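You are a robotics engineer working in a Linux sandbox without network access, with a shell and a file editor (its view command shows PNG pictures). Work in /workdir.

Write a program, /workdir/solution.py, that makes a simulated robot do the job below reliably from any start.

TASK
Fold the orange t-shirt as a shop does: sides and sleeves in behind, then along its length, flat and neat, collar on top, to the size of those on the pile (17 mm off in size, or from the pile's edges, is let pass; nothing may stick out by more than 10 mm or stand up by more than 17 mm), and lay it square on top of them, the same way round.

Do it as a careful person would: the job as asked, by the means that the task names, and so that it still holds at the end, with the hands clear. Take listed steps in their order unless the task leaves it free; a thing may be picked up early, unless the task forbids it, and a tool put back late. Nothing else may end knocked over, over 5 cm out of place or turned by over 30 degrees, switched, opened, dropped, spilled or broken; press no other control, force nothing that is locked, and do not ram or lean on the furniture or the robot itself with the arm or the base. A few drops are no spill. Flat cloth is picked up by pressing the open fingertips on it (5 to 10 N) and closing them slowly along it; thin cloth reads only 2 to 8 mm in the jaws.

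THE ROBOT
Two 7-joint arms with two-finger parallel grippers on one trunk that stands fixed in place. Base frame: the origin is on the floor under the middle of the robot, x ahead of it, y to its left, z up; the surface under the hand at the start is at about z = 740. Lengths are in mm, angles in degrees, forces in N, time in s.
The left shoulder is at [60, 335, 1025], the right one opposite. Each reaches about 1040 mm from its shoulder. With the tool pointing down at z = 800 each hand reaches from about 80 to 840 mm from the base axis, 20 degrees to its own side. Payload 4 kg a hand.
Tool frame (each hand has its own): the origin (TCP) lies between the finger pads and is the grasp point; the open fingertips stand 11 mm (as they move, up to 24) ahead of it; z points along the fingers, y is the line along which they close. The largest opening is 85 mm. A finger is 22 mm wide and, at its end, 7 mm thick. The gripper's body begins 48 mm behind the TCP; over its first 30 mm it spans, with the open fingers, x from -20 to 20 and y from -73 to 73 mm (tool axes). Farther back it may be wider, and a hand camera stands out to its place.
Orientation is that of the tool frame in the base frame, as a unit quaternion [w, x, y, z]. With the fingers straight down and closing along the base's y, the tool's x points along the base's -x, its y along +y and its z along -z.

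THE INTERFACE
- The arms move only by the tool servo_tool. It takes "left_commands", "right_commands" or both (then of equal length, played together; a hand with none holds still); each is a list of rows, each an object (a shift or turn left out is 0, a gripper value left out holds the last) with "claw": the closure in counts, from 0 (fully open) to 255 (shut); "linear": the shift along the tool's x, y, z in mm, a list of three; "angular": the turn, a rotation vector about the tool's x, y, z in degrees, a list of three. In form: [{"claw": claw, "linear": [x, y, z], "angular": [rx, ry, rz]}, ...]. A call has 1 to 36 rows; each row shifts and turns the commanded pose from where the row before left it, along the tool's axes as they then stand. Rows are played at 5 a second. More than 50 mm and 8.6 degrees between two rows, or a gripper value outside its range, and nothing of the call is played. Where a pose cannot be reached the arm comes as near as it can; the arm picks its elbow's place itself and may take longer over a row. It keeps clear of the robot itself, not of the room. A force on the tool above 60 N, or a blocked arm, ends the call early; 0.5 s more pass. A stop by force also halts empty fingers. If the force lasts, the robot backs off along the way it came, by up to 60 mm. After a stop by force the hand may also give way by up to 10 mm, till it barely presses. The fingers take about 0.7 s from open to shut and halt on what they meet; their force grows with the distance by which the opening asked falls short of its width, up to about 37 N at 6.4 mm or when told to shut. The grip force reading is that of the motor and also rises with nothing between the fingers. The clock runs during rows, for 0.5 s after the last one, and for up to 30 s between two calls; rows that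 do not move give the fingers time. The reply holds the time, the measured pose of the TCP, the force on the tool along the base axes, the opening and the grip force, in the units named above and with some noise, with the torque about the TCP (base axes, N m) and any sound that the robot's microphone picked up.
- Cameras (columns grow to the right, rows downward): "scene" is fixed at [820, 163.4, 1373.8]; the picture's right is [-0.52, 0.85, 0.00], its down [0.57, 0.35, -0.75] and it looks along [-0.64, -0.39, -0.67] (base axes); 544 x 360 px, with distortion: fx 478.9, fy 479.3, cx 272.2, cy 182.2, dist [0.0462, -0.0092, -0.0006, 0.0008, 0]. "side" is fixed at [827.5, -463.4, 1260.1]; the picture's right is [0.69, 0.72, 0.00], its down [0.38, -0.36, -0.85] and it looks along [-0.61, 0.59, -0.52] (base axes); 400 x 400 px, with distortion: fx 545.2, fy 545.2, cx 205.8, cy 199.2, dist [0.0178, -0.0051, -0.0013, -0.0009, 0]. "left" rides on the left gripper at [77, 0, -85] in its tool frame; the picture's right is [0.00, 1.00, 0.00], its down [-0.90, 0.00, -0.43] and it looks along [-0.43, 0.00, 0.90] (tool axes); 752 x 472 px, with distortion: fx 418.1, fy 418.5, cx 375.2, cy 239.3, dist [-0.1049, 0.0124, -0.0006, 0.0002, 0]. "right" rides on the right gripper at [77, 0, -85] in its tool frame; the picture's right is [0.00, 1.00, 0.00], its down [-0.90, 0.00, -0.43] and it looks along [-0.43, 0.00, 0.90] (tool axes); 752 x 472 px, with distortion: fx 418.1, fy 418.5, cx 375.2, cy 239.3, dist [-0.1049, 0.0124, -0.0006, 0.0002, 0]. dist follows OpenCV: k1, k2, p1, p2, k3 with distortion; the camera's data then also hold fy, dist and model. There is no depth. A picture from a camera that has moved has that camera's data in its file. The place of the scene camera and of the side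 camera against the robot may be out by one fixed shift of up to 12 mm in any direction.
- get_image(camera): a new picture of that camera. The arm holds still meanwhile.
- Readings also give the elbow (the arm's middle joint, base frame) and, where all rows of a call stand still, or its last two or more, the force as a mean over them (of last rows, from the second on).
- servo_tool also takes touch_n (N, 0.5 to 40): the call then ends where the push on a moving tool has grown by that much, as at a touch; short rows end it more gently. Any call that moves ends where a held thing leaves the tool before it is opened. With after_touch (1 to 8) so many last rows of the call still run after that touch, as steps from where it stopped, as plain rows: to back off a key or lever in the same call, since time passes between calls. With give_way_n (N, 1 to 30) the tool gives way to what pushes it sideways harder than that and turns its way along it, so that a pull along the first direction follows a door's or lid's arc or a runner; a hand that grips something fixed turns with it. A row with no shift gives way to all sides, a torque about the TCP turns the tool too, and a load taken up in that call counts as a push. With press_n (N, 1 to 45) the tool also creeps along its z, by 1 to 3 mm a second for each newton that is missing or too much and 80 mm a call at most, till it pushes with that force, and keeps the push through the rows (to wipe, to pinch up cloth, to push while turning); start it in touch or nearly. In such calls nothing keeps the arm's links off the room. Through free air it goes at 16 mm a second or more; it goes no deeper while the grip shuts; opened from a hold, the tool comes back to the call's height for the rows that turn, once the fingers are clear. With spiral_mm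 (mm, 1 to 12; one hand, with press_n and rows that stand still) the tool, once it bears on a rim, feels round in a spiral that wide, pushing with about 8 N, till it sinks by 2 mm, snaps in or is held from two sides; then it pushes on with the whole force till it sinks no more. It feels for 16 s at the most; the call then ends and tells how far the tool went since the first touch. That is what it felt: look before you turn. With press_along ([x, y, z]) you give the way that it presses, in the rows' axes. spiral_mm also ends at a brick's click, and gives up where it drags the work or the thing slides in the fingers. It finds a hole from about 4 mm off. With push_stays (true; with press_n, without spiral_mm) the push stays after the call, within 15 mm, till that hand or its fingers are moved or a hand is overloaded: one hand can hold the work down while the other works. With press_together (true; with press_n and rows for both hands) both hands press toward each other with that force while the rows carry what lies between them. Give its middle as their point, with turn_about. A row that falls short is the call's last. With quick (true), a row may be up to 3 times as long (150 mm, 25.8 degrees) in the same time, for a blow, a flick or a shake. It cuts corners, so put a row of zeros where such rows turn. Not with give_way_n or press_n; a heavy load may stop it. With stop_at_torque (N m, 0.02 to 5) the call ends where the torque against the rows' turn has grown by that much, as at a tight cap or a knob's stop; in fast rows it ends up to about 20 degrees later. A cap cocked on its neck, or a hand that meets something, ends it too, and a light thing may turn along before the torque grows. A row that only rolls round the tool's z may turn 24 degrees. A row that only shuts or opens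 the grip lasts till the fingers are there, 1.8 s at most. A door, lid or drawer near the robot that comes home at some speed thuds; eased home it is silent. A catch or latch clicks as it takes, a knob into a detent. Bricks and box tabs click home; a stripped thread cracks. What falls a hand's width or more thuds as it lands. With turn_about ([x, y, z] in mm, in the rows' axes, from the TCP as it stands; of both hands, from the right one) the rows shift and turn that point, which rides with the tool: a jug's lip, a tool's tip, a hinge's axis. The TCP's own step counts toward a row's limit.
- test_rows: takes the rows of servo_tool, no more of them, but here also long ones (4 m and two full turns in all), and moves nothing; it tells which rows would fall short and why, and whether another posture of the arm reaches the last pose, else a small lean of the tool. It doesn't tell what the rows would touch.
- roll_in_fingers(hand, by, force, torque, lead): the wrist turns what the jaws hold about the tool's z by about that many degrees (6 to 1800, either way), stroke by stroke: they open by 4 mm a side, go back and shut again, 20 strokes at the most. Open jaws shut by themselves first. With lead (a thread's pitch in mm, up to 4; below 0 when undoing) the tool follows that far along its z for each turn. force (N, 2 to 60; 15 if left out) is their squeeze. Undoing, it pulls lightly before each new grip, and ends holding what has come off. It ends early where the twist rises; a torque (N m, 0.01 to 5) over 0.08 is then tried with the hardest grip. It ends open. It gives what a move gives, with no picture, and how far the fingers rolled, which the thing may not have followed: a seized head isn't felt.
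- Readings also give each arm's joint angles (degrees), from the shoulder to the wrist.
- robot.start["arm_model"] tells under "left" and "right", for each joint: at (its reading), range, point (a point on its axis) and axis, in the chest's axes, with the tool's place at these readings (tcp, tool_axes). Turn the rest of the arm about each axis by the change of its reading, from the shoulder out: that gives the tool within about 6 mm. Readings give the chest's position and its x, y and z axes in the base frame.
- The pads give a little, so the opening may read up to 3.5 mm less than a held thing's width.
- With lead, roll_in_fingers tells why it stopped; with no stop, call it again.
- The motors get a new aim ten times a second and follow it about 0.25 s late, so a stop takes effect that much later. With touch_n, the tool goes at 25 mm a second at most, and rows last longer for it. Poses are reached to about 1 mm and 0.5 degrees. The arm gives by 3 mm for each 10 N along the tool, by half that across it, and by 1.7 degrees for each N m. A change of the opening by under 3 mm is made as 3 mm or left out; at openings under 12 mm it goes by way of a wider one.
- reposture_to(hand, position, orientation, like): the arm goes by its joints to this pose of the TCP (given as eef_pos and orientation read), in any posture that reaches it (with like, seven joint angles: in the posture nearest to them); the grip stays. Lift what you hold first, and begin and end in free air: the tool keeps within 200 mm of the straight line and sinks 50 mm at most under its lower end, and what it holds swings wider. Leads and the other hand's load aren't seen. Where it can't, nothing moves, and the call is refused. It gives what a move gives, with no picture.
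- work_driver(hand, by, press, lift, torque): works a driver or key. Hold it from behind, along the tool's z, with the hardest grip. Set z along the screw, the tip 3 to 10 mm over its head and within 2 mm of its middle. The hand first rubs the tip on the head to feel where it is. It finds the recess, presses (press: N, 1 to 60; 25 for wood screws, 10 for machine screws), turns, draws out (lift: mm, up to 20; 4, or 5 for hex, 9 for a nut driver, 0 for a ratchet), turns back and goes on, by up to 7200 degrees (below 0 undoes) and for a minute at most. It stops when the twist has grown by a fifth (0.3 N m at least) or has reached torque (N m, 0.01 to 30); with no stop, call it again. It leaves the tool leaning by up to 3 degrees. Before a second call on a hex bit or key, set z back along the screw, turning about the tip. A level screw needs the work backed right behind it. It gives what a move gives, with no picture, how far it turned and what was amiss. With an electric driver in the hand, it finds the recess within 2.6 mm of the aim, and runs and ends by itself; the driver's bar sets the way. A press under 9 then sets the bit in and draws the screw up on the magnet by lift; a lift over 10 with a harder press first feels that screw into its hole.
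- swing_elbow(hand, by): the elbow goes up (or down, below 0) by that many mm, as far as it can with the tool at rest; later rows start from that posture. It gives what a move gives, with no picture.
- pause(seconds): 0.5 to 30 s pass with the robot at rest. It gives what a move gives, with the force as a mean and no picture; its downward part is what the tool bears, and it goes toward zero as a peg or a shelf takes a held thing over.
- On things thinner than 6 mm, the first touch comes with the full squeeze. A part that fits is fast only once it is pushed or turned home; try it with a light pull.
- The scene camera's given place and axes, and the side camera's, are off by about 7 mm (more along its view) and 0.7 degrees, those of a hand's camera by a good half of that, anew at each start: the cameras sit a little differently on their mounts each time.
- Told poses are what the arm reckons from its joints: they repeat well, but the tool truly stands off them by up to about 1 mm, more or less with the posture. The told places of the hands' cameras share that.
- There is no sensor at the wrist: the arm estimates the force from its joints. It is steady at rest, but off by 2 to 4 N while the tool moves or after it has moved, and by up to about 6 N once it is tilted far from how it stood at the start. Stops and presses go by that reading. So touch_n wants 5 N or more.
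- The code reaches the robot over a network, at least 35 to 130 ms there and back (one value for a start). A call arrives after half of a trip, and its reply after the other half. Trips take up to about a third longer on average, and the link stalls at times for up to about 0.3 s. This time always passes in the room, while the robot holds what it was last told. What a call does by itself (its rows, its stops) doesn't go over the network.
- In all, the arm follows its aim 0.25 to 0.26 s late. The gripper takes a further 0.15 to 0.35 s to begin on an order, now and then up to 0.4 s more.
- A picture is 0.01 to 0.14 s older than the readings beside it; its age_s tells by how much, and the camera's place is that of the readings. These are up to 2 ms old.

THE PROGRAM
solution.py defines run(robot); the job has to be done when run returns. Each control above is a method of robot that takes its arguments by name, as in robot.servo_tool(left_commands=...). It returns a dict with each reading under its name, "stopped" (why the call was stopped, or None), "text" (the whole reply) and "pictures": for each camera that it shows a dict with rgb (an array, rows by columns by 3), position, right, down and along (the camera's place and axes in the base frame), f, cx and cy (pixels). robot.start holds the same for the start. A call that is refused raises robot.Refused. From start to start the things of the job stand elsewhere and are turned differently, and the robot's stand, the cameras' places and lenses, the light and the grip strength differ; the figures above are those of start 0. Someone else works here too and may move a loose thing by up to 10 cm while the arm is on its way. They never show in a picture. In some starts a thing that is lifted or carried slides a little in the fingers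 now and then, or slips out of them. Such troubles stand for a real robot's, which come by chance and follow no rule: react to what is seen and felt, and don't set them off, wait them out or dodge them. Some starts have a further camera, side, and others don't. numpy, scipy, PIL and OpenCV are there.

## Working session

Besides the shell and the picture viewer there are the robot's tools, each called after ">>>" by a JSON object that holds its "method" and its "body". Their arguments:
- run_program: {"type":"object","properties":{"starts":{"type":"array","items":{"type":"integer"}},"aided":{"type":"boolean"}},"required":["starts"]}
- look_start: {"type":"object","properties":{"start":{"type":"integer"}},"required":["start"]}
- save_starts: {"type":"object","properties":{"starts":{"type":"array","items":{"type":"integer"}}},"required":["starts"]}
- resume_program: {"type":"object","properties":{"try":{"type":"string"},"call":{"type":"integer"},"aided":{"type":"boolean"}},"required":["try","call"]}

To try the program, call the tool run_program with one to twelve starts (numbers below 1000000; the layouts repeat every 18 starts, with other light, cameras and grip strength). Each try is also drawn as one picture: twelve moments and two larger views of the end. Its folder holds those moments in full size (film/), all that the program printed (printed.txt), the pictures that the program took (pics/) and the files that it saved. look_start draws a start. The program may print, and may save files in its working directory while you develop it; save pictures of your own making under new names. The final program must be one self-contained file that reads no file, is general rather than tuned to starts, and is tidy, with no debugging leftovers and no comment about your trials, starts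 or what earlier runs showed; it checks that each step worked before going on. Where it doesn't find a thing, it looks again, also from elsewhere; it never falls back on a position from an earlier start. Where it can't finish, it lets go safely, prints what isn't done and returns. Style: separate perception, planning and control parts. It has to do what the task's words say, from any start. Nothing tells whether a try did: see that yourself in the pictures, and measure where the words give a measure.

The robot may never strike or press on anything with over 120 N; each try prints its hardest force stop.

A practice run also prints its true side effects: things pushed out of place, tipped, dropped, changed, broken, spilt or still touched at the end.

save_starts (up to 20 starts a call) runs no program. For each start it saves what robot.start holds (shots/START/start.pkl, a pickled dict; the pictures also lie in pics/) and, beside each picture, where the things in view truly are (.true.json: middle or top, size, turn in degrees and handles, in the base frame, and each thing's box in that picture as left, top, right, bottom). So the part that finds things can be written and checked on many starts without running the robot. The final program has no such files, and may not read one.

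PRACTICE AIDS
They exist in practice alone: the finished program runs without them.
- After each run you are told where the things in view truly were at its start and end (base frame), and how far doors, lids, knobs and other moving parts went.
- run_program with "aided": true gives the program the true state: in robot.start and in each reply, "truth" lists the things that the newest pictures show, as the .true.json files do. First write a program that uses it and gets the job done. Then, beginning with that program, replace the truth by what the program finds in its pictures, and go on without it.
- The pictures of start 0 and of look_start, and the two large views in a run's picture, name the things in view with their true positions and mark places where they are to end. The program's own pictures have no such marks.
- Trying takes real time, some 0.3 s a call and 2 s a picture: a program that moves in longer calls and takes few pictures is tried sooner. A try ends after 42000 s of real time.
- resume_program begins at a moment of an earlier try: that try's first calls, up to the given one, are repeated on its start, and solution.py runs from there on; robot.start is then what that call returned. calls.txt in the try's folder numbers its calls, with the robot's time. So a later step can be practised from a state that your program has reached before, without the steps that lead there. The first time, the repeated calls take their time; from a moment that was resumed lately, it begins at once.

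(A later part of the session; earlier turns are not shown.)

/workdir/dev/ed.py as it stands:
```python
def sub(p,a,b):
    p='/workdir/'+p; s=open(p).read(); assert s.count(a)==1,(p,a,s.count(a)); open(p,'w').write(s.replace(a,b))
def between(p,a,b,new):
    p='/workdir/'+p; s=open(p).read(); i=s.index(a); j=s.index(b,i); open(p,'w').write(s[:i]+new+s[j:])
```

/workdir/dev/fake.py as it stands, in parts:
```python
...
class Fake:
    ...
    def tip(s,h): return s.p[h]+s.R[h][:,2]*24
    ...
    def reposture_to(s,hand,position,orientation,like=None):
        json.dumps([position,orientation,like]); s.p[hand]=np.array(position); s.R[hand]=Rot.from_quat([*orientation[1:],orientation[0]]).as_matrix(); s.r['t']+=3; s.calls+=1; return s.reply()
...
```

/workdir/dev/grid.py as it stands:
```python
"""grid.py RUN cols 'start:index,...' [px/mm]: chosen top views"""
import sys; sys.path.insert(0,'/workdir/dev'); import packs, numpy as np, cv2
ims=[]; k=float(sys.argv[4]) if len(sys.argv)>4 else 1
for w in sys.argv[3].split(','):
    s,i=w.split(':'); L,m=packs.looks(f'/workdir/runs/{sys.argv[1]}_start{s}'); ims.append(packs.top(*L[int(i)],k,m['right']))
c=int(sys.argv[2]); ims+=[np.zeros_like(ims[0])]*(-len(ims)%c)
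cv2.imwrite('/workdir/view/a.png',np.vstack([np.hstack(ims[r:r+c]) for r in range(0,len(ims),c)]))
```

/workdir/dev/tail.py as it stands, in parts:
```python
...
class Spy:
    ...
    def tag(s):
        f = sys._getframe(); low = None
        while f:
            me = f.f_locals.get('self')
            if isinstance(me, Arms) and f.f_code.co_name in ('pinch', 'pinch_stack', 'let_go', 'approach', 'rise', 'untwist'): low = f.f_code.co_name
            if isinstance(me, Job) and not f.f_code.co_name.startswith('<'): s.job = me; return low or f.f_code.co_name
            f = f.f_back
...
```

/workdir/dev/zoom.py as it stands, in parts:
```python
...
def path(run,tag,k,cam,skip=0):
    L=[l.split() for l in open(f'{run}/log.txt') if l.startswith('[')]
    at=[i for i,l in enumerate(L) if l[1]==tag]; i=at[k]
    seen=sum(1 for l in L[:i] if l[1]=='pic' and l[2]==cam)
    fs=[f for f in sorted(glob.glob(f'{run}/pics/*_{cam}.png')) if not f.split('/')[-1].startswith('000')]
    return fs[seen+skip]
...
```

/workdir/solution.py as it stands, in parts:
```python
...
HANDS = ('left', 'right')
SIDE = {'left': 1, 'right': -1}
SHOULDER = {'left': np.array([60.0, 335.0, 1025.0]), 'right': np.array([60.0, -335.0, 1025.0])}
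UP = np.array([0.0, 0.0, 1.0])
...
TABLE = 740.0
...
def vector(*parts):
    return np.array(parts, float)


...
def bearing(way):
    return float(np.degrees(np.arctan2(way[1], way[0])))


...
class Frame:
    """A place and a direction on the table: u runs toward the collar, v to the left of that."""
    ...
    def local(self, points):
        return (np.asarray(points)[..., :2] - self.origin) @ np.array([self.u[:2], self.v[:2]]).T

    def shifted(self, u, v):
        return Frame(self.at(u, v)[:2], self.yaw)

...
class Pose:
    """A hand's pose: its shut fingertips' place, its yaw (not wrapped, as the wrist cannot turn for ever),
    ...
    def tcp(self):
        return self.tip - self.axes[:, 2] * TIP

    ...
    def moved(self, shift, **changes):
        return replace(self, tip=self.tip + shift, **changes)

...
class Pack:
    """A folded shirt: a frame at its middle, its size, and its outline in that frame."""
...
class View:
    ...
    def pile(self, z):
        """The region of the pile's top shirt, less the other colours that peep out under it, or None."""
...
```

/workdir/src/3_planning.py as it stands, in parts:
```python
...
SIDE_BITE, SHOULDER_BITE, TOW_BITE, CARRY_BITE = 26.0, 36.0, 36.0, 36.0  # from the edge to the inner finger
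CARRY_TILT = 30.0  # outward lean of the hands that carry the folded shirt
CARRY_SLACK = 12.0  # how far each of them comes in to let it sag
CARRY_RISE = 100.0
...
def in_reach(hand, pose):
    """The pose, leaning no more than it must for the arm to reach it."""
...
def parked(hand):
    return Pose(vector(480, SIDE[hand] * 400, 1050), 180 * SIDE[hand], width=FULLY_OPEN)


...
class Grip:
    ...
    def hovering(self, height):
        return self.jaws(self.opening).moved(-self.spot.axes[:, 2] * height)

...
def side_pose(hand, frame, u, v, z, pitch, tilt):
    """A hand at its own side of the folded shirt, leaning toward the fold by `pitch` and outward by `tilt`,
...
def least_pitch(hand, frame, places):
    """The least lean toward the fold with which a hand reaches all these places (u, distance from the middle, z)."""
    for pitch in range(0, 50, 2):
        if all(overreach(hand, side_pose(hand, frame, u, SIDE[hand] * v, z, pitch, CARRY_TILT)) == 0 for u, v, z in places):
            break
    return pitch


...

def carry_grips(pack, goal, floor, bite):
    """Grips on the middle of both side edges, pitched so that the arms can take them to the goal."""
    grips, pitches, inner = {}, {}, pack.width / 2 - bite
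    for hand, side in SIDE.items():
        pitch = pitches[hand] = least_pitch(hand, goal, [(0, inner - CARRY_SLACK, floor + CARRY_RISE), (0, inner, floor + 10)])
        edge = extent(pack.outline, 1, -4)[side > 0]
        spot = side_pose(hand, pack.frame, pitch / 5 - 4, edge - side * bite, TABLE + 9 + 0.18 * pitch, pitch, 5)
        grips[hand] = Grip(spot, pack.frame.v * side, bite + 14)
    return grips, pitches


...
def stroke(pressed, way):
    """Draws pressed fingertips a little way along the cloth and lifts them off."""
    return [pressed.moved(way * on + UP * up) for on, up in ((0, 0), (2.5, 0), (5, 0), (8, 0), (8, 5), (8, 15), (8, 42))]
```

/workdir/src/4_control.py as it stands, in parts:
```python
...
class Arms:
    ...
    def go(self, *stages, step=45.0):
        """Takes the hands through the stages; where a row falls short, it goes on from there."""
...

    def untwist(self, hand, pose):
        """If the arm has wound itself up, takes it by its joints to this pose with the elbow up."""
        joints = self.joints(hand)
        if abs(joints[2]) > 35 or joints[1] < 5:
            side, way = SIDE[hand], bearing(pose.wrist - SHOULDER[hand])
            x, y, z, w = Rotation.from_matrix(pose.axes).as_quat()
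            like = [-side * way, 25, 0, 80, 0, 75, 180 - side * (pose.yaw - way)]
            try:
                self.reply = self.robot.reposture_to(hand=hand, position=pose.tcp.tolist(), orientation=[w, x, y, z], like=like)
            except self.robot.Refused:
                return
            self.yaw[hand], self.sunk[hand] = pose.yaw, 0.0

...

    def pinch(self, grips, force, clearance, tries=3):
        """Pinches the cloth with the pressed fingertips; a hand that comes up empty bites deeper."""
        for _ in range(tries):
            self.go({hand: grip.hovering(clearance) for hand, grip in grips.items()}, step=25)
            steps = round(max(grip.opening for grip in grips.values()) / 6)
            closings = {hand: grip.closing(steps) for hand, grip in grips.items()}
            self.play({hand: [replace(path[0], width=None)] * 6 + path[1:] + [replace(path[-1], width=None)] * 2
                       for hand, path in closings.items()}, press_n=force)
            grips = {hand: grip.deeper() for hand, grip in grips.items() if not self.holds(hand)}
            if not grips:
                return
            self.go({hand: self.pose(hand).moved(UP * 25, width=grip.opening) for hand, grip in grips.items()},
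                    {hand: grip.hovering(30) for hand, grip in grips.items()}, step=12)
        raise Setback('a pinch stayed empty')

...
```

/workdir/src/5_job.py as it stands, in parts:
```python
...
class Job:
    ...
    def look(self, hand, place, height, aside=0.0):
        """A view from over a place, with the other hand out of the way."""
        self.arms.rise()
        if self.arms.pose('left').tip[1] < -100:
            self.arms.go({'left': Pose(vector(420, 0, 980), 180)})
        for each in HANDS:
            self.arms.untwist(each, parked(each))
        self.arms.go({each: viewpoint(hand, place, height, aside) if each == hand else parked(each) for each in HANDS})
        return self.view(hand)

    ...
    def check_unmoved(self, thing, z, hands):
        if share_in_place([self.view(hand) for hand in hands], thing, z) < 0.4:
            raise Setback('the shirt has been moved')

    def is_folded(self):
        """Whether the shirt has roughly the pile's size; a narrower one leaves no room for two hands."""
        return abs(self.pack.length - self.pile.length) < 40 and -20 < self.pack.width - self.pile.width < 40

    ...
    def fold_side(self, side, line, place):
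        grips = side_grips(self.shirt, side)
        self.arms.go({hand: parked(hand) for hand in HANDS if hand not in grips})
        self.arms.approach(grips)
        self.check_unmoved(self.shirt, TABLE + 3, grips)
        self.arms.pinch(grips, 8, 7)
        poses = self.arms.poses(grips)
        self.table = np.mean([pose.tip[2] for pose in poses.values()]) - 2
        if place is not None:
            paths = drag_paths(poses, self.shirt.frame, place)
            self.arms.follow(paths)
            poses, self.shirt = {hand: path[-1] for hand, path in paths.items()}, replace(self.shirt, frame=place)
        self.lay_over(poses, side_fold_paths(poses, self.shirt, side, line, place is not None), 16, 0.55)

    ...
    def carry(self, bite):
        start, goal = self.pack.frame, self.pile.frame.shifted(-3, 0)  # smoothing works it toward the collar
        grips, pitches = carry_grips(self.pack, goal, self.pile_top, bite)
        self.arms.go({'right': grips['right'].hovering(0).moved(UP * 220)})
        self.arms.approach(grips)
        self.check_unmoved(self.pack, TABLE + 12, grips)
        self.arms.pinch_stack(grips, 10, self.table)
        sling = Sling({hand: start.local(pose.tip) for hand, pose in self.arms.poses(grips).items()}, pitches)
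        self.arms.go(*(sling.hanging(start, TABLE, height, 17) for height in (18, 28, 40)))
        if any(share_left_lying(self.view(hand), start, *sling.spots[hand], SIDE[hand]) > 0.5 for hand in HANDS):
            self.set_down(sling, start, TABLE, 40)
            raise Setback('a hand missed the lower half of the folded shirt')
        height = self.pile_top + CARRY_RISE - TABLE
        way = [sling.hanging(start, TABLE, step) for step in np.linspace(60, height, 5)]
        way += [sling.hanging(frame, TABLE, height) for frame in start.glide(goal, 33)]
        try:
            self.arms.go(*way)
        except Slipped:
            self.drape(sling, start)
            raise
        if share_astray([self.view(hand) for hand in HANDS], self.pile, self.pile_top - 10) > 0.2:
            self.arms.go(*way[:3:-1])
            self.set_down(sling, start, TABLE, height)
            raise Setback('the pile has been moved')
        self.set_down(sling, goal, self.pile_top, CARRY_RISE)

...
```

```bash
cd /workdir && for f in runs/005_start0/log.txt runs/006_start13/log.txt; do echo == $f; grep -B9 -A12 -m1 "left the tool" $f | grep -v TRUTH | cut -c1-230; done
```

```text
== runs/005_start0/log.txt
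[46] pic side
[47] go t=80.0 real=888 stop=None
      left [ 478.5  398.7 1052.4] yaw 180 lean [-0.3 -0. ] F [-0.1, 1.4, -0.4] w 85.2 g 0.0 [139, -18, 140, 84, 12, 82, 0]
      right [335.5   3.4 763.9] yaw -262 lean [-0.2 -0. ] F [-0.6, 0.1, -0.6] w 60.4 g 0.2 [78, 43, 42, 110, -42, 44, -94]
[48] press t=82.2 real=963 stop=None
      left [ 478.4  398.7 1052.4] yaw 180 lean [-0.3 -0. ] F [-0.2, 1.4, -0.3] w 85.2 g 0.0 [139, -18, 140, 84, 12, 82, 0]
      right [337.6   4.5 747. ] yaw -262 lean [-0.8 -0.4] F [1.1, 0.6, 7.6] w 61.2 g 2.0 [77, 45, 40, 110, -44, 40, -92]
[49] pic right
[50] spin t=83.4 real=1009 stop=stopped in row 2 (right hand): the held thing left the tool; the commanded pose is now the measured one
      left [ 478.3  398.7 1052.4] yaw 180 lean [-0.3 -0. ] F [-0.1, 2.6, -1.5] w 85.2 g 0.0 [139, -18, 140, 84, 12, 82, 0]
      right [342.    3.6 747.1] yaw -257 lean [-0.8 -0.4] F [-1.3, -0.4, 2.5] w 61.2 g 1.3 [76, 45, 39, 110, -42, 40, -88]
      TEXT stopped in row 2 (right hand): the held thing left the tool; the commanded pose is now the measured one
      OFF 82.6
[51] pic right
[52] pic scene
[53] pic side
== runs/006_start13/log.txt
[28] down t=55.5 real=751 stop=None
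      left [695.3  71.  750.6] yaw 270 lean [4.1 6.2] F [0.8, 0.3, 0.3] w 48.4 g 0.2 [15, 70, -12, 37, 4, 75, -111]
      right [700.6 -61.4 752.2] yaw -270 lean [ 4.1 -5.9] F [1.6, -0.1, 1.3] w 48.4 g 0.1 [16, 72, -14, 32, 7, 78, -113]
[29] pinch t=59.1 real=823 stop=None
      left [672.7  69.5 744.1] yaw 269 lean [3.9 6. ] F [3.9, -0.5, 7.5] w 7.2 g 7.1 [16, 67, -12, 46, 4, 69, -111]
      right [677.9 -59.8 743.5] yaw -271 lean [ 3.9 -6. ] F [3.0, -0.3, 5.4] w 6.4 g 3.7 [16, 68, -14, 43, 7, 71, -114]
[30] pic left
[31] pic right
[32] fold t=60.4 real=851 stop=stopped in row 4 (right hand): the held thing left the tool; the commanded pose is now the measured one
      left [635.4  70.8 799.1] yaw 269 lean [4.1 5.8] F [0.7, -0.7, 0.0] w 4.0 g 35.3 [16, 57, -12, 57, 3, 68, -113]
      right [640.4 -60.5 798.6] yaw -271 lean [ 4.1 -5.9] F [0.6, 0.1, 0.3] w 0.0 g 22.6 [16, 59, -14, 53, 6, 70, -116]
      TEXT stopped in row 4 (right hand): the held thing left the tool; the commanded pose is now the measured one
      OFF 332.8
[33] release t=62.4 real=872 stop=None
      left [599.4  71.1 889. ] yaw 269 lean [3.9 6. ] F [1.6, -0.5, -0.3] w 20.0 g 0.0 [16, 47, -12, 61, 2, 74, -114]
      right [603.4 -59.7 888.5] yaw -271 lean [ 4.1 -5.9] F [0.6, 1.0, 0.8] w 20.0 g 0.2 [16, 49, -14, 58, 4, 75, -118]
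[34] look t=65.5 real=876 stop=None
      left [ 479.3  399.5 1051.3] yaw 180 lean [0.1 0.2] F [-0.2, -0.9, 0.2] w 85.2 g 0.0 [-32, 19, -32, 82, 10, 83, 0]
      right [ 451.     2.9 1070.4] yaw -180 lean [-15.1  -0. ] F [1.6, 0.0, 1.5] w 85.2 g 0.0 [26, 22, -33, 75, 25, 78, -60]
[35] pic right
```

```bash
cd /workdir && python3 - <<'E'
import sys; sys.path.insert(0,'dev'); from ed import *
between('src/4_control.py', "    def untwist(self, hand, pose):", "    def pinch(self, grips", '''    def swing_elbows(self, swing, leeway):
        """Parks each arm whose elbow is not swung outward by about this angle, by its joints and with that swing."""
        for hand, side in SIDE.items():
            joints, pose = self.joints(hand), parked(hand)
            if abs(joints[2] + swing) > leeway or joints[1] < 5:
                way = bearing(pose.wrist - SHOULDER[hand])
                x, y, z, w = Rotation.from_matrix(pose.axes).as_quat()
                like = [-side * way - 0.6 * swing, 25, -swing, 80, 0, 75, 180 - side * (pose.yaw - way)]
                try:
                    self.reply = self.robot.reposture_to(hand=hand, position=pose.tcp.tolist(), orientation=[w, x, y, z], like=like)
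                except self.robot.Refused:
                    continue
                self.yaw[hand], self.sunk[hand] = pose.yaw, 0.0

    def approach(self, grips):
        """Brings the hands in high, each from its own side, and down to just over the grips."""
        self.go({hand: in_reach(hand, grip.hovering(0).moved(vector(0, 40 * SIDE[hand], 150))) for hand, grip in grips.items()},
                {hand: grip.hovering(50) for hand, grip in grips.items()})

''')
sub('src/5_job.py', """        if self.arms.pose('left').tip[1] < -100:
            self.arms.go({'left': Pose(vector(420, 0, 980), 180)})
        for each in HANDS:
            self.arms.untwist(each, parked(each))
""", """        if self.arms.pose('left').tip[1] < -100:  # the left arm reaches across the right one: it leaves first
            self.arms.go({'left': Pose(vector(420, 0, 980), 180)})
        self.arms.swing_elbows(0, 35)
""")
sub('src/5_job.py', """        self.arms.go({hand: parked(hand) for hand in HANDS if hand not in grips})
        self.arms.approach(grips)
        self.check_unmoved(self.shirt, TABLE + 3, grips)""", """        self.arms.swing_elbows(25, 10)  # one hand is to pass under the other arm
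        self.arms.go({hand: parked(hand) for hand in HANDS if hand not in grips})
        self.arms.approach(grips)
        self.check_unmoved(self.shirt, TABLE + 3, grips)""")
sub('src/5_job.py', "-20 < self.pack.width - self.pile.width < 40", "-20 < self.pack.width - self.pile.width < 26")
sub('src/5_job.py', """        start, goal = self.pack.frame, self.pile.frame.shifted(-3, 0)  # smoothing works it toward the collar
""", """        start, goal = self.pack.frame, landing_place(self.pile, self.pile_top)
""")
sub('src/3_planning.py', '''def carry_grips(pack, goal, floor, bite):
    """Grips on the middle of both side edges, pitched so that the arms can take them to the goal."""
    grips, pitches, inner = {}, {}, pack.width / 2 - bite
    for hand, side in SIDE.items():
        pitch = pitches[hand] = least_pitch(hand, goal, [(0, inner - CARRY_SLACK, floor + CARRY_RISE), (0, inner, floor + 10)])
''', '''def carry_pitch(hand, goal, floor, inner):
    return least_pitch(hand, goal, [(0, inner - CARRY_SLACK, floor + CARRY_RISE), (0, inner, floor + 10)])


def landing_place(pile, floor):
    """Where to lay the shirt so that it ends square on the pile. Smoothing will work it toward the collar, and
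    the hand that has to lean less will sweep it to its own side."""
    inner = pile.width / 2 - CARRY_BITE
    left, right = (side_pose(hand, pile.frame, 0, side * inner, floor + 12, carry_pitch(hand, pile.frame, floor, inner), CARRY_TILT)
                   for hand, side in SIDE.items())
    return pile.frame.shifted(-3, 0.3 * (np.linalg.norm(left.lean) - np.linalg.norm(right.lean)))


def carry_grips(pack, goal, floor, bite):
    """Grips on the middle of both side edges, pitched so that the arms can take them to the goal."""
    grips, pitches = {}, {}
    for hand, side in SIDE.items():
        pitch = pitches[hand] = carry_pitch(hand, goal, floor, pack.width / 2 - bite)
''')
sub('src/3_planning.py', '''    """Draws pressed fingertips a little way along the cloth and lifts them off."""
    return [pressed.moved(way * on + UP * up) for on, up in ((0, 0), (2.5, 0), (5, 0), (8, 0), (8, 5), (8, 15), (8, 42))]''',
'''    """Draws pressed fingertips a little way along the cloth and lifts them off. The more the hand leans, the
    further the press has pushed the cloth in, and the further it is drawn."""
    way = way * np.linalg.norm(pressed.lean) / CARRY_TILT
    return [pressed.moved(way * on + UP * up) for on, up in ((0, 0), (2.5, 0), (5, 0), (8, 0), (8, 5), (8, 15), (8, 42))]''')
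sub('dev/tail.py', "'untwist'", "'swing_elbows'")
E
cat dev/ed.py; dev/mk.sh dev/tail.py; timeout 500 python3 dev/fake.py 11 0 2>&1 | tail -15; python3 - <<'E'
import sys; sys.path.insert(0,'/workdir')
import solution as S, numpy as np
L={0:(442,-524,-30),1:(451,-435,-27),2:(385,-452,26),3:(403,-472,-5),4:(408,-445,-12),5:(484,-319,1),6:(435,-431,0),7:(357,-230,-5),8:(425,-360,-1),9:(493,-341,-4),10:(570,-417,29),11:(503,-468,-6),12:(410,-430,-27),13:(537,-482,29),14:(414,-329,-3),15:(465,-445,25),16:(545,-359,-22),17:(437,-347,-20)}
for k,(x,y,a) in L.items():
    p=S.Pack(S.Frame(np.array([x,y],float),a),221,180,None); g=S.landing_place(p,778)
    print(k,p.frame.local(g.origin),[S.carry_pitch(h,g,778,55) for h in S.HANDS])
E
```

```text
def sub(p,a,b):
    p='/workdir/'+p; s=open(p).read(); assert s.count(a)==1,(p,a,s.count(a)); open(p,'w').write(s.replace(a,b))
def between(p,a,b,new):
    p='/workdir/'+p; s=open(p).read(); i=s.index(a); j=s.index(b,i); open(p,'w').write(s[:i]+new+s[j:])
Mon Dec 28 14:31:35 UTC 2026
FOLDS [290.    0.3] -0.0 1 [ 76.9 107. ]
FOLDS [289.5   2.1] -0.3 1 -1 [ 75.8 107.8] [92.4 90.7]
PACK [365.   -4.9] -177.8  248 x 196 
PACK [474.8  22.5] -0.1  248 x 196 
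PACK [-3.   3.8] -0.0  250 x 196 
PACK [-3.2  3.1] 0.1  250 x 197 
MAP med 13 max 60 at [73.2 -4. ]
PACK [-3.1  3.5] 0.1  250 x 196 
MAP med 15 max 68 at [-18.6   5.3]
PACK [-3.3  3.8] -0.0  250 x 196 
MAP med 16 max 67 at [ 9.9 -4.9]
The shirt measures 250 x 196 mm, the pile 221 x 182 mm; its edges are up to 18 mm off and it stands up by 51 mm.
Stopped: that is more than is let pass. Not done: making it flat and square.
i1.00 i1.00 i1.00 i1.00 i1.00 l0.00 l0.00 a0.00 i1.00 i1.00 i1.00 i1.00 i1.00 l0.00 l0.00 a0.00
FAKE end: on pile frame [-127.5  -94.9] [121.8 101.3] t=240 calls=160
0 [-3.   6.3] [16, 0]
1 [-3.   5.4] [2, 0]
2 [-3.  0.] [0, 0]
3 [-3. -0.] [0, 0]
4 [-3. -0.] [0, 0]
5 [-3.  0.] [0, 0]
6 [-3. -0.] [0, 0]
7 [-3. -0.] [0, 0]
8 [-3. -0.] [0, 0]
9 [-3. -0.] [0, 0]
10 [-3. -0.] [0, 0]
11 [-3.  3.] [0, 0]
12 [-3.   1.5] [0, 0]
13 [-3.   0.6] [0, 0]
14 [-3.  0.] [0, 0]
15 [-3.  0.] [0, 0]
16 [-3.   5.4] [2, 0]
17 [-3. -0.] [0, 0]
```

>>> {"method": "run_program", "body": {"starts": [72,57,68,55,70,65], "aided": true}}

```text
start 72: the program ran to its end; ended at 268 s after 141 calls; force stops 0; side effects: none; picture: runs/014_start72/film.png
truly, at the start (base frame, mm): orange t-shirt middle [488.0, -122.0, 742.0], its own corners (two of the hem, then the upper outer ends) [[292.0, -329.0, 742.0], [229.0, -2.0, 742.0], [553.0, 148.0, 743.0], [648.0, -348.0, 743.0]], the middle of its top edge [687.0, -83.0, 742.0], 100% lying open; folded blue t-shirt middle [442.0, -524.0, 771.0], turned -120.0 degrees; folded teal t-shirt middle [450.0, -521.0, 750.0], turned -123.0 degrees
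truly, at the end (base frame, mm): orange t-shirt middle [438.0, -516.0, 795.0], its own corners (two of the hem, then the upper outer ends) [[511.0, -553.0, 792.0], [491.0, -576.0, 791.0], [485.0, -507.0, 802.0], [479.0, -480.0, 792.0]], the middle of its top edge [529.0, -569.0, 783.0], 25% lying open; folded blue t-shirt middle [442.0, -523.0, 771.0], turned -120.0 degrees; folded teal t-shirt middle [450.0, -521.0, 750.0], turned -123.0 degrees
STOP 16 measure_pile stopped in row 23 (right hand): the force on the tool changed by as mu
FOLDS [287.   -4.5] 0.4 1 [87.3 91.8]
FOLDS [284.2  -5.3] -0.3 1 -1 [87.5 94. ] [88.  90.1]
PACK [362.4  -4.3] 179.9  229 x 184 top 39
PACK [470.5  24.9] 0.6  221 x 180 top 39
PACK [-0.4  2.4] -1.4  218 x 186 top 40
PACK [2.  2.8] -2.0  220 x 185 top 37
MAP med 29 max 41 at [11.5 21.7]
PACK [3.2 2.4] -2.1  221 x 185 top 35
MAP med 29 max 38 at [20.2 12.7]
The shirt measures 221 x 185 mm, the pile 222 x 181 mm; its edges are up to 8 mm off and it stands up by 9 mm.
The folded shirt lies on the pile.
i1.00 i1.00 i1.00 i1.00 i0.87 l0.00 l0.00 a0.00

start 57: the program ran to its end; ended at 228 s after 120 calls; force stops 0; side effects: none; picture: runs/014_start57/film.png
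truly, at the start (base frame, mm): orange t-shirt middle [530.0, 60.0, 742.0], its own corners (two of the hem, then the upper outer ends) [[379.0, -182.0, 742.0], [252.0, 126.0, 742.0], [540.0, 337.0, 743.0], [732.0, -130.0, 743.0]], the middle of its top edge [717.0, 137.0, 742.0], 100% lying open; folded blue t-shirt middle [403.0, -472.0, 771.0], turned -95.0 degrees; folded teal t-shirt middle [413.0, -474.0, 750.0], turned -98.0 degrees
truly, at the end (base frame, mm): orange t-shirt middle [391.0, -470.0, 793.0], its own corners (two of the hem, then the upper outer ends) [[475.0, -458.0, 792.0], [471.0, -511.0, 791.0], [433.0, -433.0, 794.0], [422.0, -524.0, 795.0]], the middle of its top edge [497.0, -485.0, 783.0], 27% lying open; folded blue t-shirt middle [403.0, -472.0, 771.0], turned -95.0 degrees; folded teal t-shirt middle [413.0, -474.0, 750.0], turned -98.0 degrees; glazed planter middle [835.0, 490.0, 825.0], turned -90.0 degrees
STOP 13 measure_pile stopped in row 22 (right hand): the force on the tool changed by as mu
FOLDS [283.3  -3.1] 0.7 -1 [74.2 89.4]
FOLDS [280.9  -3.6] 1.3 -1 1 [77.2 89.5] [92.9 93.4]
PACK [358.1   7.8] -177.9  227 x 184 top 33
PACK [473.7  46. ] 2.4  227 x 186 top 37
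PACK [-3.5 -0.9] -1.4  223 x 189 top 33
PACK [-1.8  0.1] -0.6  226 x 192 top 30
MAP med 22 max 31 at [-88.8  57.1]
The shirt measures 226 x 192 mm, the pile 219 x 179 mm; its edges are up to 7 mm off and it stands up by 9 mm.
The folded shirt lies on the pile.
i1.00 i1.00 i1.00 i0.93 i0.74 l0.00 l0.00 a0.00

start 68: the program ran to its end; ended at 275 s after 157 calls; force stops 0; side effects: none; picture: runs/014_start68/film.png
truly, at the start (base frame, mm): orange t-shirt middle [515.0, 130.0, 742.0], its own corners (two of the hem, then the upper outer ends) [[323.0, -81.0, 742.0], [254.0, 245.0, 742.0], [575.0, 401.0, 743.0], [680.0, -93.0, 743.0]], the middle of its top edge [713.0, 172.0, 742.0], 100% lying open; folded blue t-shirt middle [414.0, -329.0, 771.0], turned -93.0 degrees; folded teal t-shirt middle [424.0, -329.0, 750.0], turned -96.0 degrees
truly, at the end (base frame, mm): orange t-shirt middle [402.0, -325.0, 793.0], its own corners (two of the hem, then the upper outer ends) [[479.0, -301.0, 791.0], [479.0, -344.0, 791.0], [447.0, -288.0, 793.0], [427.0, -387.0, 795.0]], the middle of its top edge [514.0, -332.0, 783.0], 27% lying open; folded blue t-shirt middle [414.0, -328.0, 771.0], turned -93.0 degrees; folded teal t-shirt middle [424.0, -329.0, 750.0], turned -96.0 degrees
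STOP 16 measure_pile stopped in row 23 (right hand): the force on the tool changed by as mu
FOLDS [288.2   9. ] -1.6 -1 [80.3 87. ]
FOLDS [287.    6.3] -0.7 -1 1 [83.6 87.9] [84.2 94.3]
STOP 51 lay_over stopped in row 4 (right hand): the held thing left the tool; the comma
Setback: the cloth slipped out of a hand.
PACK [504.6   7.6] 179.5  431 x 175 top 26
FOLDS [279.4   3.9] -0.6 -1 1 [80.5 80.9] [91.2 94.2]
PACK [354.7  11.7] -178.3  234 x 183 top 36
PACK [467.3  50.2] 4.4  235 x 186 top 38
PACK [-2.2  0.9] -2.6  236 x 193 top 34
PACK [-1.4  1.1] -1.7  234 x 194 top 30
MAP med 22 max 43 at [-93.2  -8.4]
PACK [-1.8  1.4] -1.8  236 x 194 top 29
MAP med 22 max 30 at [-106.    54.4]
The shirt measures 236 x 194 mm, the pile 221 x 180 mm; its edges are up to 8 mm off and it stands up by 8 mm.
The folded shirt lies on the pile.
i1.00 i1.00 i1.00 i0.92 i1.00 i0.97 l0.00 l0.06 a0.00

start 55: the program ran to its end; ended at 228 s after 121 calls; force stops 0; side effects: none; picture: runs/014_start55/film.png
truly, at the start (base frame, mm): orange t-shirt middle [452.0, 63.0, 742.0], its own corners (two of the hem, then the upper outer ends) [[229.0, -115.0, 742.0], [212.0, 218.0, 742.0], [554.0, 321.0, 743.0], [580.0, -183.0, 743.0]], the middle of its top edge [655.0, 74.0, 742.0], 100% lying open; folded blue t-shirt middle [451.0, -435.0, 771.0], turned -117.0 degrees; folded teal t-shirt middle [460.0, -431.0, 750.0], turned -119.0 degrees
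truly, at the end (base frame, mm): orange t-shirt middle [442.0, -430.0, 794.0], its own corners (two of the hem, then the upper outer ends) [[507.0, -454.0, 791.0], [499.0, -495.0, 791.0], [483.0, -463.0, 787.0], [459.0, -496.0, 797.0]], the middle of its top edge [538.0, -480.0, 783.0], 26% lying open; folded blue t-shirt middle [452.0, -434.0, 771.0], turned -117.0 degrees; folded teal t-shirt middle [460.0, -431.0, 750.0], turned -119.0 degrees
STOP 13 measure_pile stopped in row 24 (right hand): the force on the tool changed by as mu
FOLDS [271.1 -21.2] 3.7 -1 [71.4 94.2]
FOLDS [270.8 -18.1] 3.6 -1 1 [73.8 94.5] [91.4 95.5]
PACK [347.4  -5.1] -176.6  226 x 182 top 36
PACK [469.6  44. ] 7.2  228 x 184 top 36
PACK [-4.3  0. ] -2.8  223 x 189 top 34
PACK [-1.   0.4] -2.7  229 x 191 top 31
MAP med 29 max 35 at [  5.6 -44.5]
The shirt measures 229 x 191 mm, the pile 223 x 181 mm; its edges are up to 8 mm off and it stands up by 6 mm.
The folded shirt lies on the pile.
i0.97 i1.00 i1.00 i1.00 i0.59 l0.00 l0.00 a0.00

start 70: the program ran to its end; ended at 246 s after 123 calls; force stops 0; side effects: none; picture: runs/014_start70/film.png
truly, at the start (base frame, mm): orange t-shirt middle [545.0, 121.0, 742.0], its own corners (two of the hem, then the upper outer ends) [[324.0, -59.0, 742.0], [304.0, 274.0, 742.0], [642.0, 379.0, 743.0], [675.0, -124.0, 743.0]], the middle of its top edge [747.0, 134.0, 742.0], 100% lying open
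truly, at the end (base frame, mm): orange t-shirt middle [534.0, -350.0, 793.0], its own corners (two of the hem, then the upper outer ends) [[610.0, -356.0, 796.0], [592.0, -406.0, 791.0], [588.0, -331.0, 795.0], [545.0, -412.0, 795.0]], the middle of its top edge [639.0, -391.0, 783.0], 28% lying open; folded blue t-shirt middle [545.0, -359.0, 771.0], turned -112.0 degrees; folded teal t-shirt middle [554.0, -355.0, 750.0], turned -114.0 degrees
STOP 15 measure_pile stopped in row 24 (right hand): the force on the tool changed by as mu
FOLDS [300.8   8.2] -1.1 -1 [83.1 87.6]
FOLDS [297.9   4.8] 0.0 -1 1 [83.6 88.3] [88.7 98.5]
PACK [370.6   7.4] -178.8  236 x 187 top 36
PACK [472.1  37.6] 3.5  236 x 188 top 37
PACK [-3.5  1.7] -2.2  233 x 196 top 34
PACK [-1.6  2.1] -1.9  237 x 197 top 30
MAP med 28 max 35 at [-28.3  66.6]
The shirt measures 237 x 197 mm, the pile 225 x 183 mm; its edges are up to 8 mm off and it stands up by 7 mm.
The folded shirt lies on the pile.
i1.00 i1.00 i1.00 i0.93 i0.69 l0.00 l0.00 a0.00

start 65: the program ran to its end; ended at 230 s after 121 calls; force stops 0; side effects: none; picture: runs/014_start65/film.png
truly, at the start (base frame, mm): orange t-shirt middle [528.0, 53.0, 742.0], its own corners (two of the hem, then the upper outer ends) [[297.0, -114.0, 742.0], [296.0, 219.0, 742.0], [641.0, 306.0, 743.0], [644.0, -199.0, 743.0]], the middle of its top edge [731.0, 54.0, 742.0], 100% lying open; folded blue t-shirt middle [503.0, -468.0, 771.0], turned -96.0 degrees; folded teal t-shirt middle [513.0, -470.0, 750.0], turned -99.0 degrees
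truly, at the end (base frame, mm): orange t-shirt middle [491.0, -462.0, 795.0], its own corners (two of the hem, then the upper outer ends) [[571.0, -448.0, 797.0], [569.0, -490.0, 792.0], [533.0, -439.0, 791.0], [521.0, -513.0, 802.0]], the middle of its top edge [593.0, -475.0, 784.0], 26% lying open; folded blue t-shirt middle [503.0, -468.0, 771.0], turned -96.0 degrees; folded teal t-shirt middle [513.0, -470.0, 750.0], turned -99.0 degrees
STOP 13 measure_pile stopped in row 23 (right hand): the force on the tool changed by as mu
FOLDS [293.8   5.4] -0.7 -1 [79.8 90. ]
FOLDS [290.5   3.6] 0.2 -1 1 [80.  90.9] [83.2 95.4]
PACK [367.1   9. ] -177.4  228 x 184 top 38
PACK [472.1  47.3] 4.2  230 x 184 top 41
PACK [-5.6  2.8] 1.3  220 x 191 top 40
PACK [-2.7  4.3] 0.9  224 x 192 top 32
MAP med 27 max 33 at [-101.6  -37.4]
The shirt measures 224 x 192 mm, the pile 222 x 181 mm; its edges are up to 10 mm off and it stands up by 6 mm.
The folded shirt lies on the pile.
i1.00 i1.00 i1.00 i0.98 i0.79 l0.00 l0.00 a0.00
```

```bash
cd /workdir && python3 dev/grid.py 014 3 '72:-1,57:-1,68:-1,55:-1,70:-1,65:-1' 1.5; grep -B14 -A16 -m1 "left the tool" runs/014_start68/log.txt | grep -v TRUTH | cut -c1-200; grep -c "TEXT.*\(meet\|leant\|out of reach\)" runs/014_*/log.txt; grep -h -A2 "swing_elbows" runs/014_start57/log.txt | cut -c1-170 | head -12; for d in runs/01[0-4]_start*; do awk -v d=$d '/^\[/{h=$2; p=($0~/press/)} /^      left/{y=$0; for(i=1;i<=NF;i++) if($i=="w") wl=$(i+1)} /^      right/{for(i=1;i<=NF;i++) if($i=="w") wr=$(i+1); if(h=="pinch"&&p&&y~/yaw 2[67]/&&y~/left \[ *[67]/) {printf "%s %s %s | ", substr(d,6), wl, wr}}' $d/log.txt; done
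```

```text
[46] approach t=82.8 real=726 rows=15 stop=None
      left [717.5  82.2 793.7] yaw 270 lean [3.7 5.7] F [0.4, 1.3, 2.2] w 56.4 g 0.2 [17, 72, -4, 24, -3, 86, -107]
      right [718.8 -72.5 791.1] yaw -271 lean [ 3.1 -5.9] F [-0.9, -0.9, 0.3] w 56.4 g 0.1 [19, 72, 7, 24, -13, 85, -107]
[47] pic left
[48] pic right
share_in_place 1.00
[49] pinch t=83.9 real=739 rows=2 stop=None
      left [714.3  76.6 751.4] yaw 270 lean [3.8 5.7] F [-1.4, 0.5, 1.2] w 56.0 g 0.0 [17, 73, -4, 28, -3, 80, -107]
      right [714.7 -68.  753.3] yaw -271 lean [ 3.6 -6.1] F [1.1, 0.2, 1.5] w 56.4 g 0.0 [20, 74, 7, 27, -14, 81, -106]
[50] pinch t=87.6 real=898 rows=16 press stop=None
      left [688.5  74.2 744.5] yaw 269 lean [3.  6.1] F [3.8, 0.3, 8.4] w 7.6 g 3.3 [18, 68, -4, 43, -3, 70, -107]
      right [689.6 -65.5 743.7] yaw -271 lean [ 3.  -6.3] F [1.9, 0.0, 9.3] w 6.8 g 4.1 [21, 68, 6, 42, -14, 71, -105]
[51] lay_over t=88.7 real=942 rows=20 stop=stopped in row 4 (right hand): the held thing left the tool; the commanded pose is now the measured one
      left [649.2  74.5 805.9] yaw 269 lean [3.  6.1] F [0.0, -0.3, 0.6] w 4.0 g 28.1 [18, 57, -4, 55, -4, 69, -108]
      right [649.6 -66.1 804.5] yaw -271 lean [ 3.  -6.3] F [-0.9, 0.5, 1.6] w 0.0 g 17.1 [23, 58, 6, 54, -13, 70, -106]
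      TEXT stopped in row 4 (right hand): the held thing left the tool; the commanded pose is now the measured one
[52] lay_over t=91.2 real=1024 rows=6 stop=None
      left [688.   73.7 751.3] yaw 269 lean [3.2 6.2] F [-0.4, 0.3, 2.8] w 4.0 g 28.2 [18, 67, -3, 43, -4, 71, -107]
      right [688.7 -66.  791.6] yaw -271 lean [ 3.  -6.3] F [-0.8, -1.1, 0.9] w 0.0 g 17.7 [21, 65, 7, 40, -14, 77, -106]
[53] let_go t=93.3 real=1067 rows=7 stop=None
      left [723.5  73.8 840.4] yaw 269 lean [-0.4  7.3] F [1.7, 1.6, 0.8] w 20.0 g 0.0 [17, 65, -2, 30, -5, 82, -107]
      right [725.1 -66.  881.8] yaw -271 lean [-2.3 -8.2] F [-0.4, 1.2, 0.6] w 20.0 g 0.0 [20, 62, 8, 29, -14, 84, -107]
[54] rise t=94.2 real=1070 rows=2 stop=None
      left [723.7  73.6 931.3] yaw 269 lean [-3.8  8.2] F [0.7, -0.6, 0.3] w 20.0 g 0.0 [18, 59, -2, 27, -5, 88, -108]
      right [725.3 -65.8 930.6] yaw -271 lean [-4.3 -8.6] F [-1.1, 0.4, 1.4] w 20.0 g 0.0 [20, 59, 8, 27, -14, 87, -107]
[55] look t=97.9 real=1078 rows=12 stop=None
      left [ 481.6  399.8 1048.7] yaw 180 lean [0.1 0.3] F [1.6, 0.1, 1.3] w 85.2 g 0.1 [-24, 17, -19, 82, 5, 82, 5]
      right [ 476.8    5.3 1080.9] yaw -180 lean [-15.1  -0.2] F [0.3, -0.9, 1.3] w 85.2 g 0.1 [42, 22, -6, 70, 13, 77, -48]
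[56] pic right
runs/014_start55/log.txt:0
runs/014_start57/log.txt:0
runs/014_start65/log.txt:0
runs/014_start68/log.txt:0
runs/014_start70/log.txt:0
runs/014_start72/log.txt:0
[17] swing_elbows t=22.2 real=49  stop=None
      left [ 480.   400.1 1050.2] yaw 180 lean [ 0.1 -0.1] F [-1.4, 0.4, 1.6] w 85.2 g 0.1 [-26, 18, -23, 82, 7, 82, 3]
      right [ 478.8 -471.  1079.6] yaw -180 lean [-14.5  -0.2] F [0.4, -1.4, -0.4] w 85.2 g 0.1 [-41, 8, -21, 90, -2, 69, 21]
--
[27] swing_elbows t=44.8 real=444  stop=None
      left [ 479.8  400.  1050.1] yaw 180 lean [0.1 0.2] F [-0.6, -0.4, 0.5] w 15.6 g 0.0 [-17, 16, -10, 82, 3, 82, 7]
      right [616.7  67.5 931.3] yaw -180 lean [-11.2  11.1] F [1.2, -1.6, 0.8] w 16.0 g 0.0 [41, 59, -9, 29, 23, 92, -45]
--
[30] swing_elbows t=52.0 real=459  stop=None
      left [ 479.6  400.4 1050.3] yaw 180 lean [-0.1  0. ] F [-1.2, -0.7, 0.6] w 85.2 g 0.0 [-27, 18, -24, 82, 7, 82, 3]
      right [ 481.9 -398.7 1049.2] yaw -180 lean [-0.1  0.3] F [0.8, -1.8, 0.9] w 85.2 g 0.0 [-19, 17, -14, 82, 4, 81, 6]
[31] swing_elbows t=54.0 real=463  stop=None
010_start18 7.3 5.9 | 010_start22 6.1 6.4 | 010_start28 7.2 6.4 | 010_start30 6.8 5.6 | 010_start31 6.5 5.9 | 010_start35 6.4 6.9 | 011_start25 7.1 6.0 | 011_start29 3.6 5.9 | 011_start33 3.9 6.9 | 011_start36 2.0 5.5 | 011_start40 6.8 6.1 | 011_start48 6.5 7.2 | 012_start20 3.5 5.9 | 012_start20 5.5 0.0 | 012_start20 5.5 0.0 | 012_start20 5.5 0.0 | 012_start20 5.9 0.0 | 012_start20 5.9 0.0 | 012_start20 5.9 0.0 | 012_start21 6.6 5.1 | 012_start23 6.8 5.6 | 012_start24 6.7 5.5 | 012_start26 3.6 5.6 | 013_start37 6.0 5.5 | 013_start37 3.7 6.4 | 013_start38 4.3 1.9 | 013_start39 7.7 7.0 | 013_start41 7.1 6.8 | 013_start42 4.2 7.6 | 013_start44 5.9 5.9 | 013_start45 7.6 4.4 | 013_start46 5.3 4.5 | 013_start49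 6.9 6.9 | 013_start50 6.4 3.5 | 013_start52 4.0 5.7 | 013_start54 3.9 6.8 | 014_start55 3.1 6.3 | 014_start57 6.8 4.0 | 014_start65 6.8 6.5 | 014_start68 7.6 6.8 | 014_start68 7.6 2.8 | 014_start70 5.6 6.0 | 014_start72 7.2 6.1 | 
```

View /workdir/view/a.png

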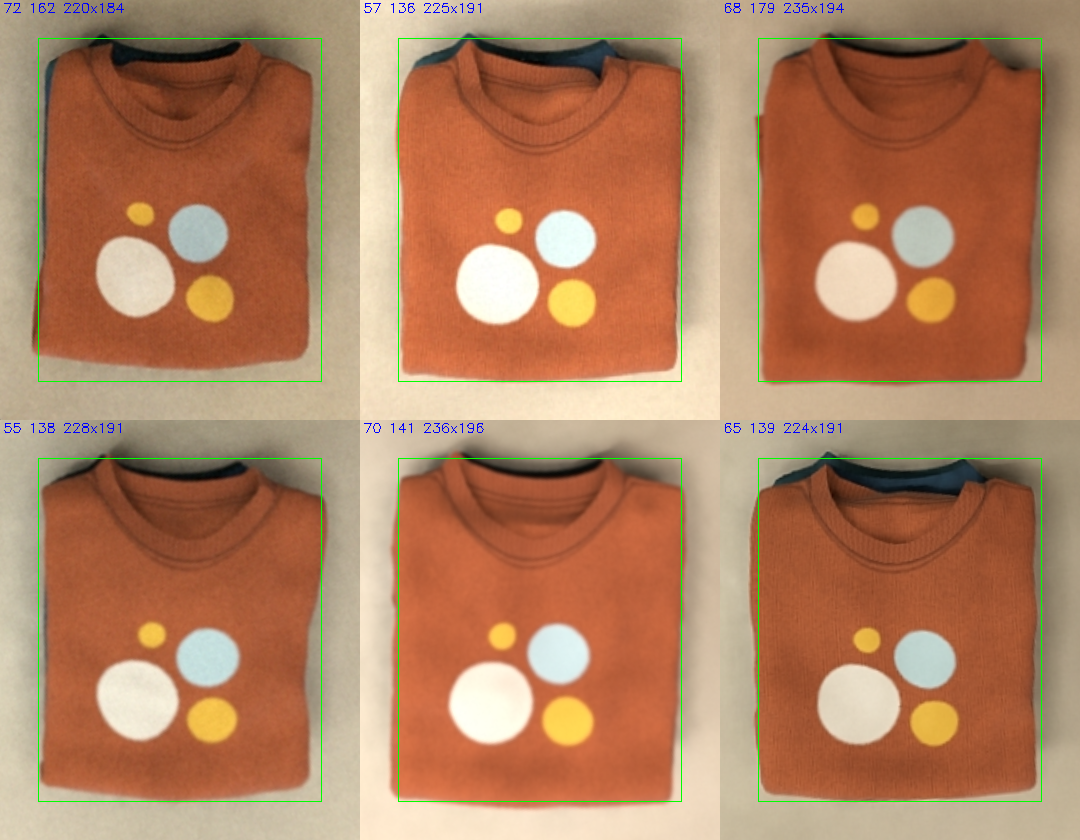

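```bash
cd /workdir && for d in runs/01[134]_start*; do awk -v d=$d '/^\[/{h=$2; p=($0~/press/)} /^      left/{for(i=1;i<=NF;i++) {if($i=="w") wl=$(i+1); if($i=="g") gl=$(i+1)}} /^      right/{for(i=1;i<=NF;i++) {if($i=="w") wr=$(i+1); if($i=="g") gr=$(i+1)}; if(nx){s=s sprintf(">%s/%s | ",wl,wr); nx=0} if(h=="pinch"&&p) {s=s sprintf("%s(%d) %s(%d)", wl, gl, wr, gr); nx=1}} END{print substr(d,6), s}' $d/log.txt; done | cut -c1-200
```

```text
011_start25 2.0(34) 3.2(33)>2.0/3.2 | 3.2(33) 2.4(34)>3.2/2.4 | 7.1(8) 6.0(3)>6.8/2.7 | 6.8(6) 84.8(0)>3.6/84.8 | 
011_start29 3.3(37) 2.6(37)>3.3/2.6 | 2.6(37) 2.6(37)>2.6/2.6 | 3.6(37) 5.9(3)>3.3/3.3 | 3.6(38) 84.8(0)>3.6/84.8 | 
011_start33 2.8(31) 3.2(30)>2.8/2.8 | 2.1(31) 3.2(30)>2.1/3.2 | 3.9(29) 6.9(6)>3.7/3.7 | 6.0(4) 85.1(0)>3.2/85.1 | 
011_start36 3.2(30) 2.9(30)>3.2/2.3 | 5.2(4) 3.2(30)>4.9/3.2 | 2.0(30) 5.5(2)>2.0/3.2 | 3.5(31) 85.3(0)>3.2/85.3 | 
011_start40 2.7(42) 2.3(41)>2.7/2.3 | 4.6(8) 2.3(41)>4.6/2.3 | 6.8(12) 6.1(6)>4.2/3.0 | 3.0(41) 85.1(0)>2.7/85.1 | 
011_start48 3.6(35) 3.1(35)>3.6/3.1 | 2.9(36) 1.9(35)>2.9/1.9 | 6.5(6) 7.2(4)>4.0/3.1 | 7.9(5) 85.2(0)>3.1/85.2 | 
013_start37 2.3(5) 3.9(4)>2.3/3.9 | 3.9(5) 2.3(41)>3.9/2.3 | 6.0(16) 5.5(6)>6.0/2.8 | 3.7(40) 6.4(4)>3.7/3.2 | 6.9(8) 85.1(0)>3.7/85.1 | 
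013_start38 2.9(2) 3.1(20)>2.9/3.1 | 4.1(6) 4.1(6)>3.6/3.6 | 4.3(20) 1.9(19)>4.1/1.9 | 
013_start39 2.6(21) 3.2(22)>2.6/3.2 | 3.2(21) 2.6(21)>3.2/2.6 | 7.7(5) 7.0(5)>7.0/3.8 | 6.4(3) 85.1(0)>3.5/85.1 | 
013_start41 2.4(43) 2.4(43)>2.0/2.4 | 2.4(42) 2.4(42)>2.4/2.4 | 7.1(9) 6.8(6)>6.8/3.1 | 3.7(42) 85.3(0)>3.7/85.3 | 
013_start42 1.9(40) 2.7(40)>1.9/2.7 | 2.7(40) 2.7(40)>2.7/2.7 | 2.3(41) 2.3(39)>2.3/2.3 | 4.2(36) 7.6(4)>4.2/2.7 | 7.6(4) 85.1(0)>3.4/85.1 | 
013_start44 3.6(32) 2.8(32)>3.1/2.8 | 2.8(32) 2.5(33)>2.8/2.5 | 5.9(3) 5.9(5)>3.6/3.6 | 5.6(4) 85.1(0)>3.6/85.1 | 
013_start45 2.3(8) 3.6(5)>2.3/3.6 | 4.0(6) 2.7(5)>4.0/2.7 | 7.6(9) 4.4(20)>6.3/4.4 | 4.8(20) 85.3(0)>4.4/85.3 | 
013_start46 2.5(28) 3.6(10)>2.5/3.6 | 3.9(6) 2.5(28)>3.9/2.5 | 5.3(17) 4.5(29)>4.5/3.9 | 3.9(28) 85.1(0)>3.6/85.1 | 
013_start49 2.6(33) 2.6(33)>3.3/2.6 | 2.6(34) 2.3(34)>2.6/2.3 | 6.9(3) 6.9(4)>3.6/3.6 | 3.6(33) 85.1(0)>3.6/85.1 | 
013_start50 1.9(39) 2.9(40)>1.9/2.9 | 2.9(40) 2.4(39)>2.9/2.4 | 6.4(11) 3.5(14)>4.5/3.2 | 4.0(39) 85.1(0)>3.5/85.1 | 
013_start52 2.7(40) 2.7(40)>2.7/2.7 | 2.3(40) 2.3(40)>2.3/2.1 | 4.0(37) 5.7(4)>4.0/3.6 | 3.6(35) 85.3(0)>3.6/85.3 | 
013_start54 2.9(38) 2.1(38)>2.9/2.1 | 3.1(38) 3.1(38)>3.1/3.1 | 3.9(33) 6.8(4)>3.6/3.6 | 6.0(6) 85.3(0)>3.6/85.3 | 
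014_start55 2.1(39) 2.8(39)>2.1/2.8 | 2.8(40) 3.1(40)>2.8/3.1 | 3.1(39) 6.3(4)>3.1/3.1 | 3.8(39) 85.0(0)>3.8/85.0 | 
014_start57 3.6(23) 4.8(2)>3.6/4.4 | 4.8(2) 2.4(23)>3.2/2.4 | 6.8(7) 4.0(23)>6.4/4.0 | 6.0(2) 85.2(0)>3.6/85.2 | 
014_start65 4.0(3) 3.7(7)>4.3/3.7 | 4.3(3) 3.7(4)>4.3/3.7 | 6.8(7) 6.5(6)>6.8/5.3 | 4.0(26) 85.2(0)>3.7/85.2 | 
014_start68 3.6(31) 2.8(31)>3.6/2.8 | 3.2(31) 2.4(31)>3.2/2.4 | 7.6(3) 6.8(4)>4.0/0.0 | 7.6(3) 2.8(31)>4.0/2.8 | 4.0(31) 84.8(0)>3.6/84.8 | 
014_start70 4.8(5) 3.6(10)>4.8/3.6 | 2.8(41) 2.8(10)>2.8/2.8 | 5.6(7) 6.0(8)>5.2/3.2 | 3.6(41) 85.2(0)>3.6/85.2 | 
014_start72 2.9(34) 2.5(34)>2.9/2.5 | 2.2(34) 3.2(34)>2.2/3.2 | 7.2(4) 6.1(3)>4.0/2.9 | 6.8(4) 85.0(0)>3.6/85.0 | 
```

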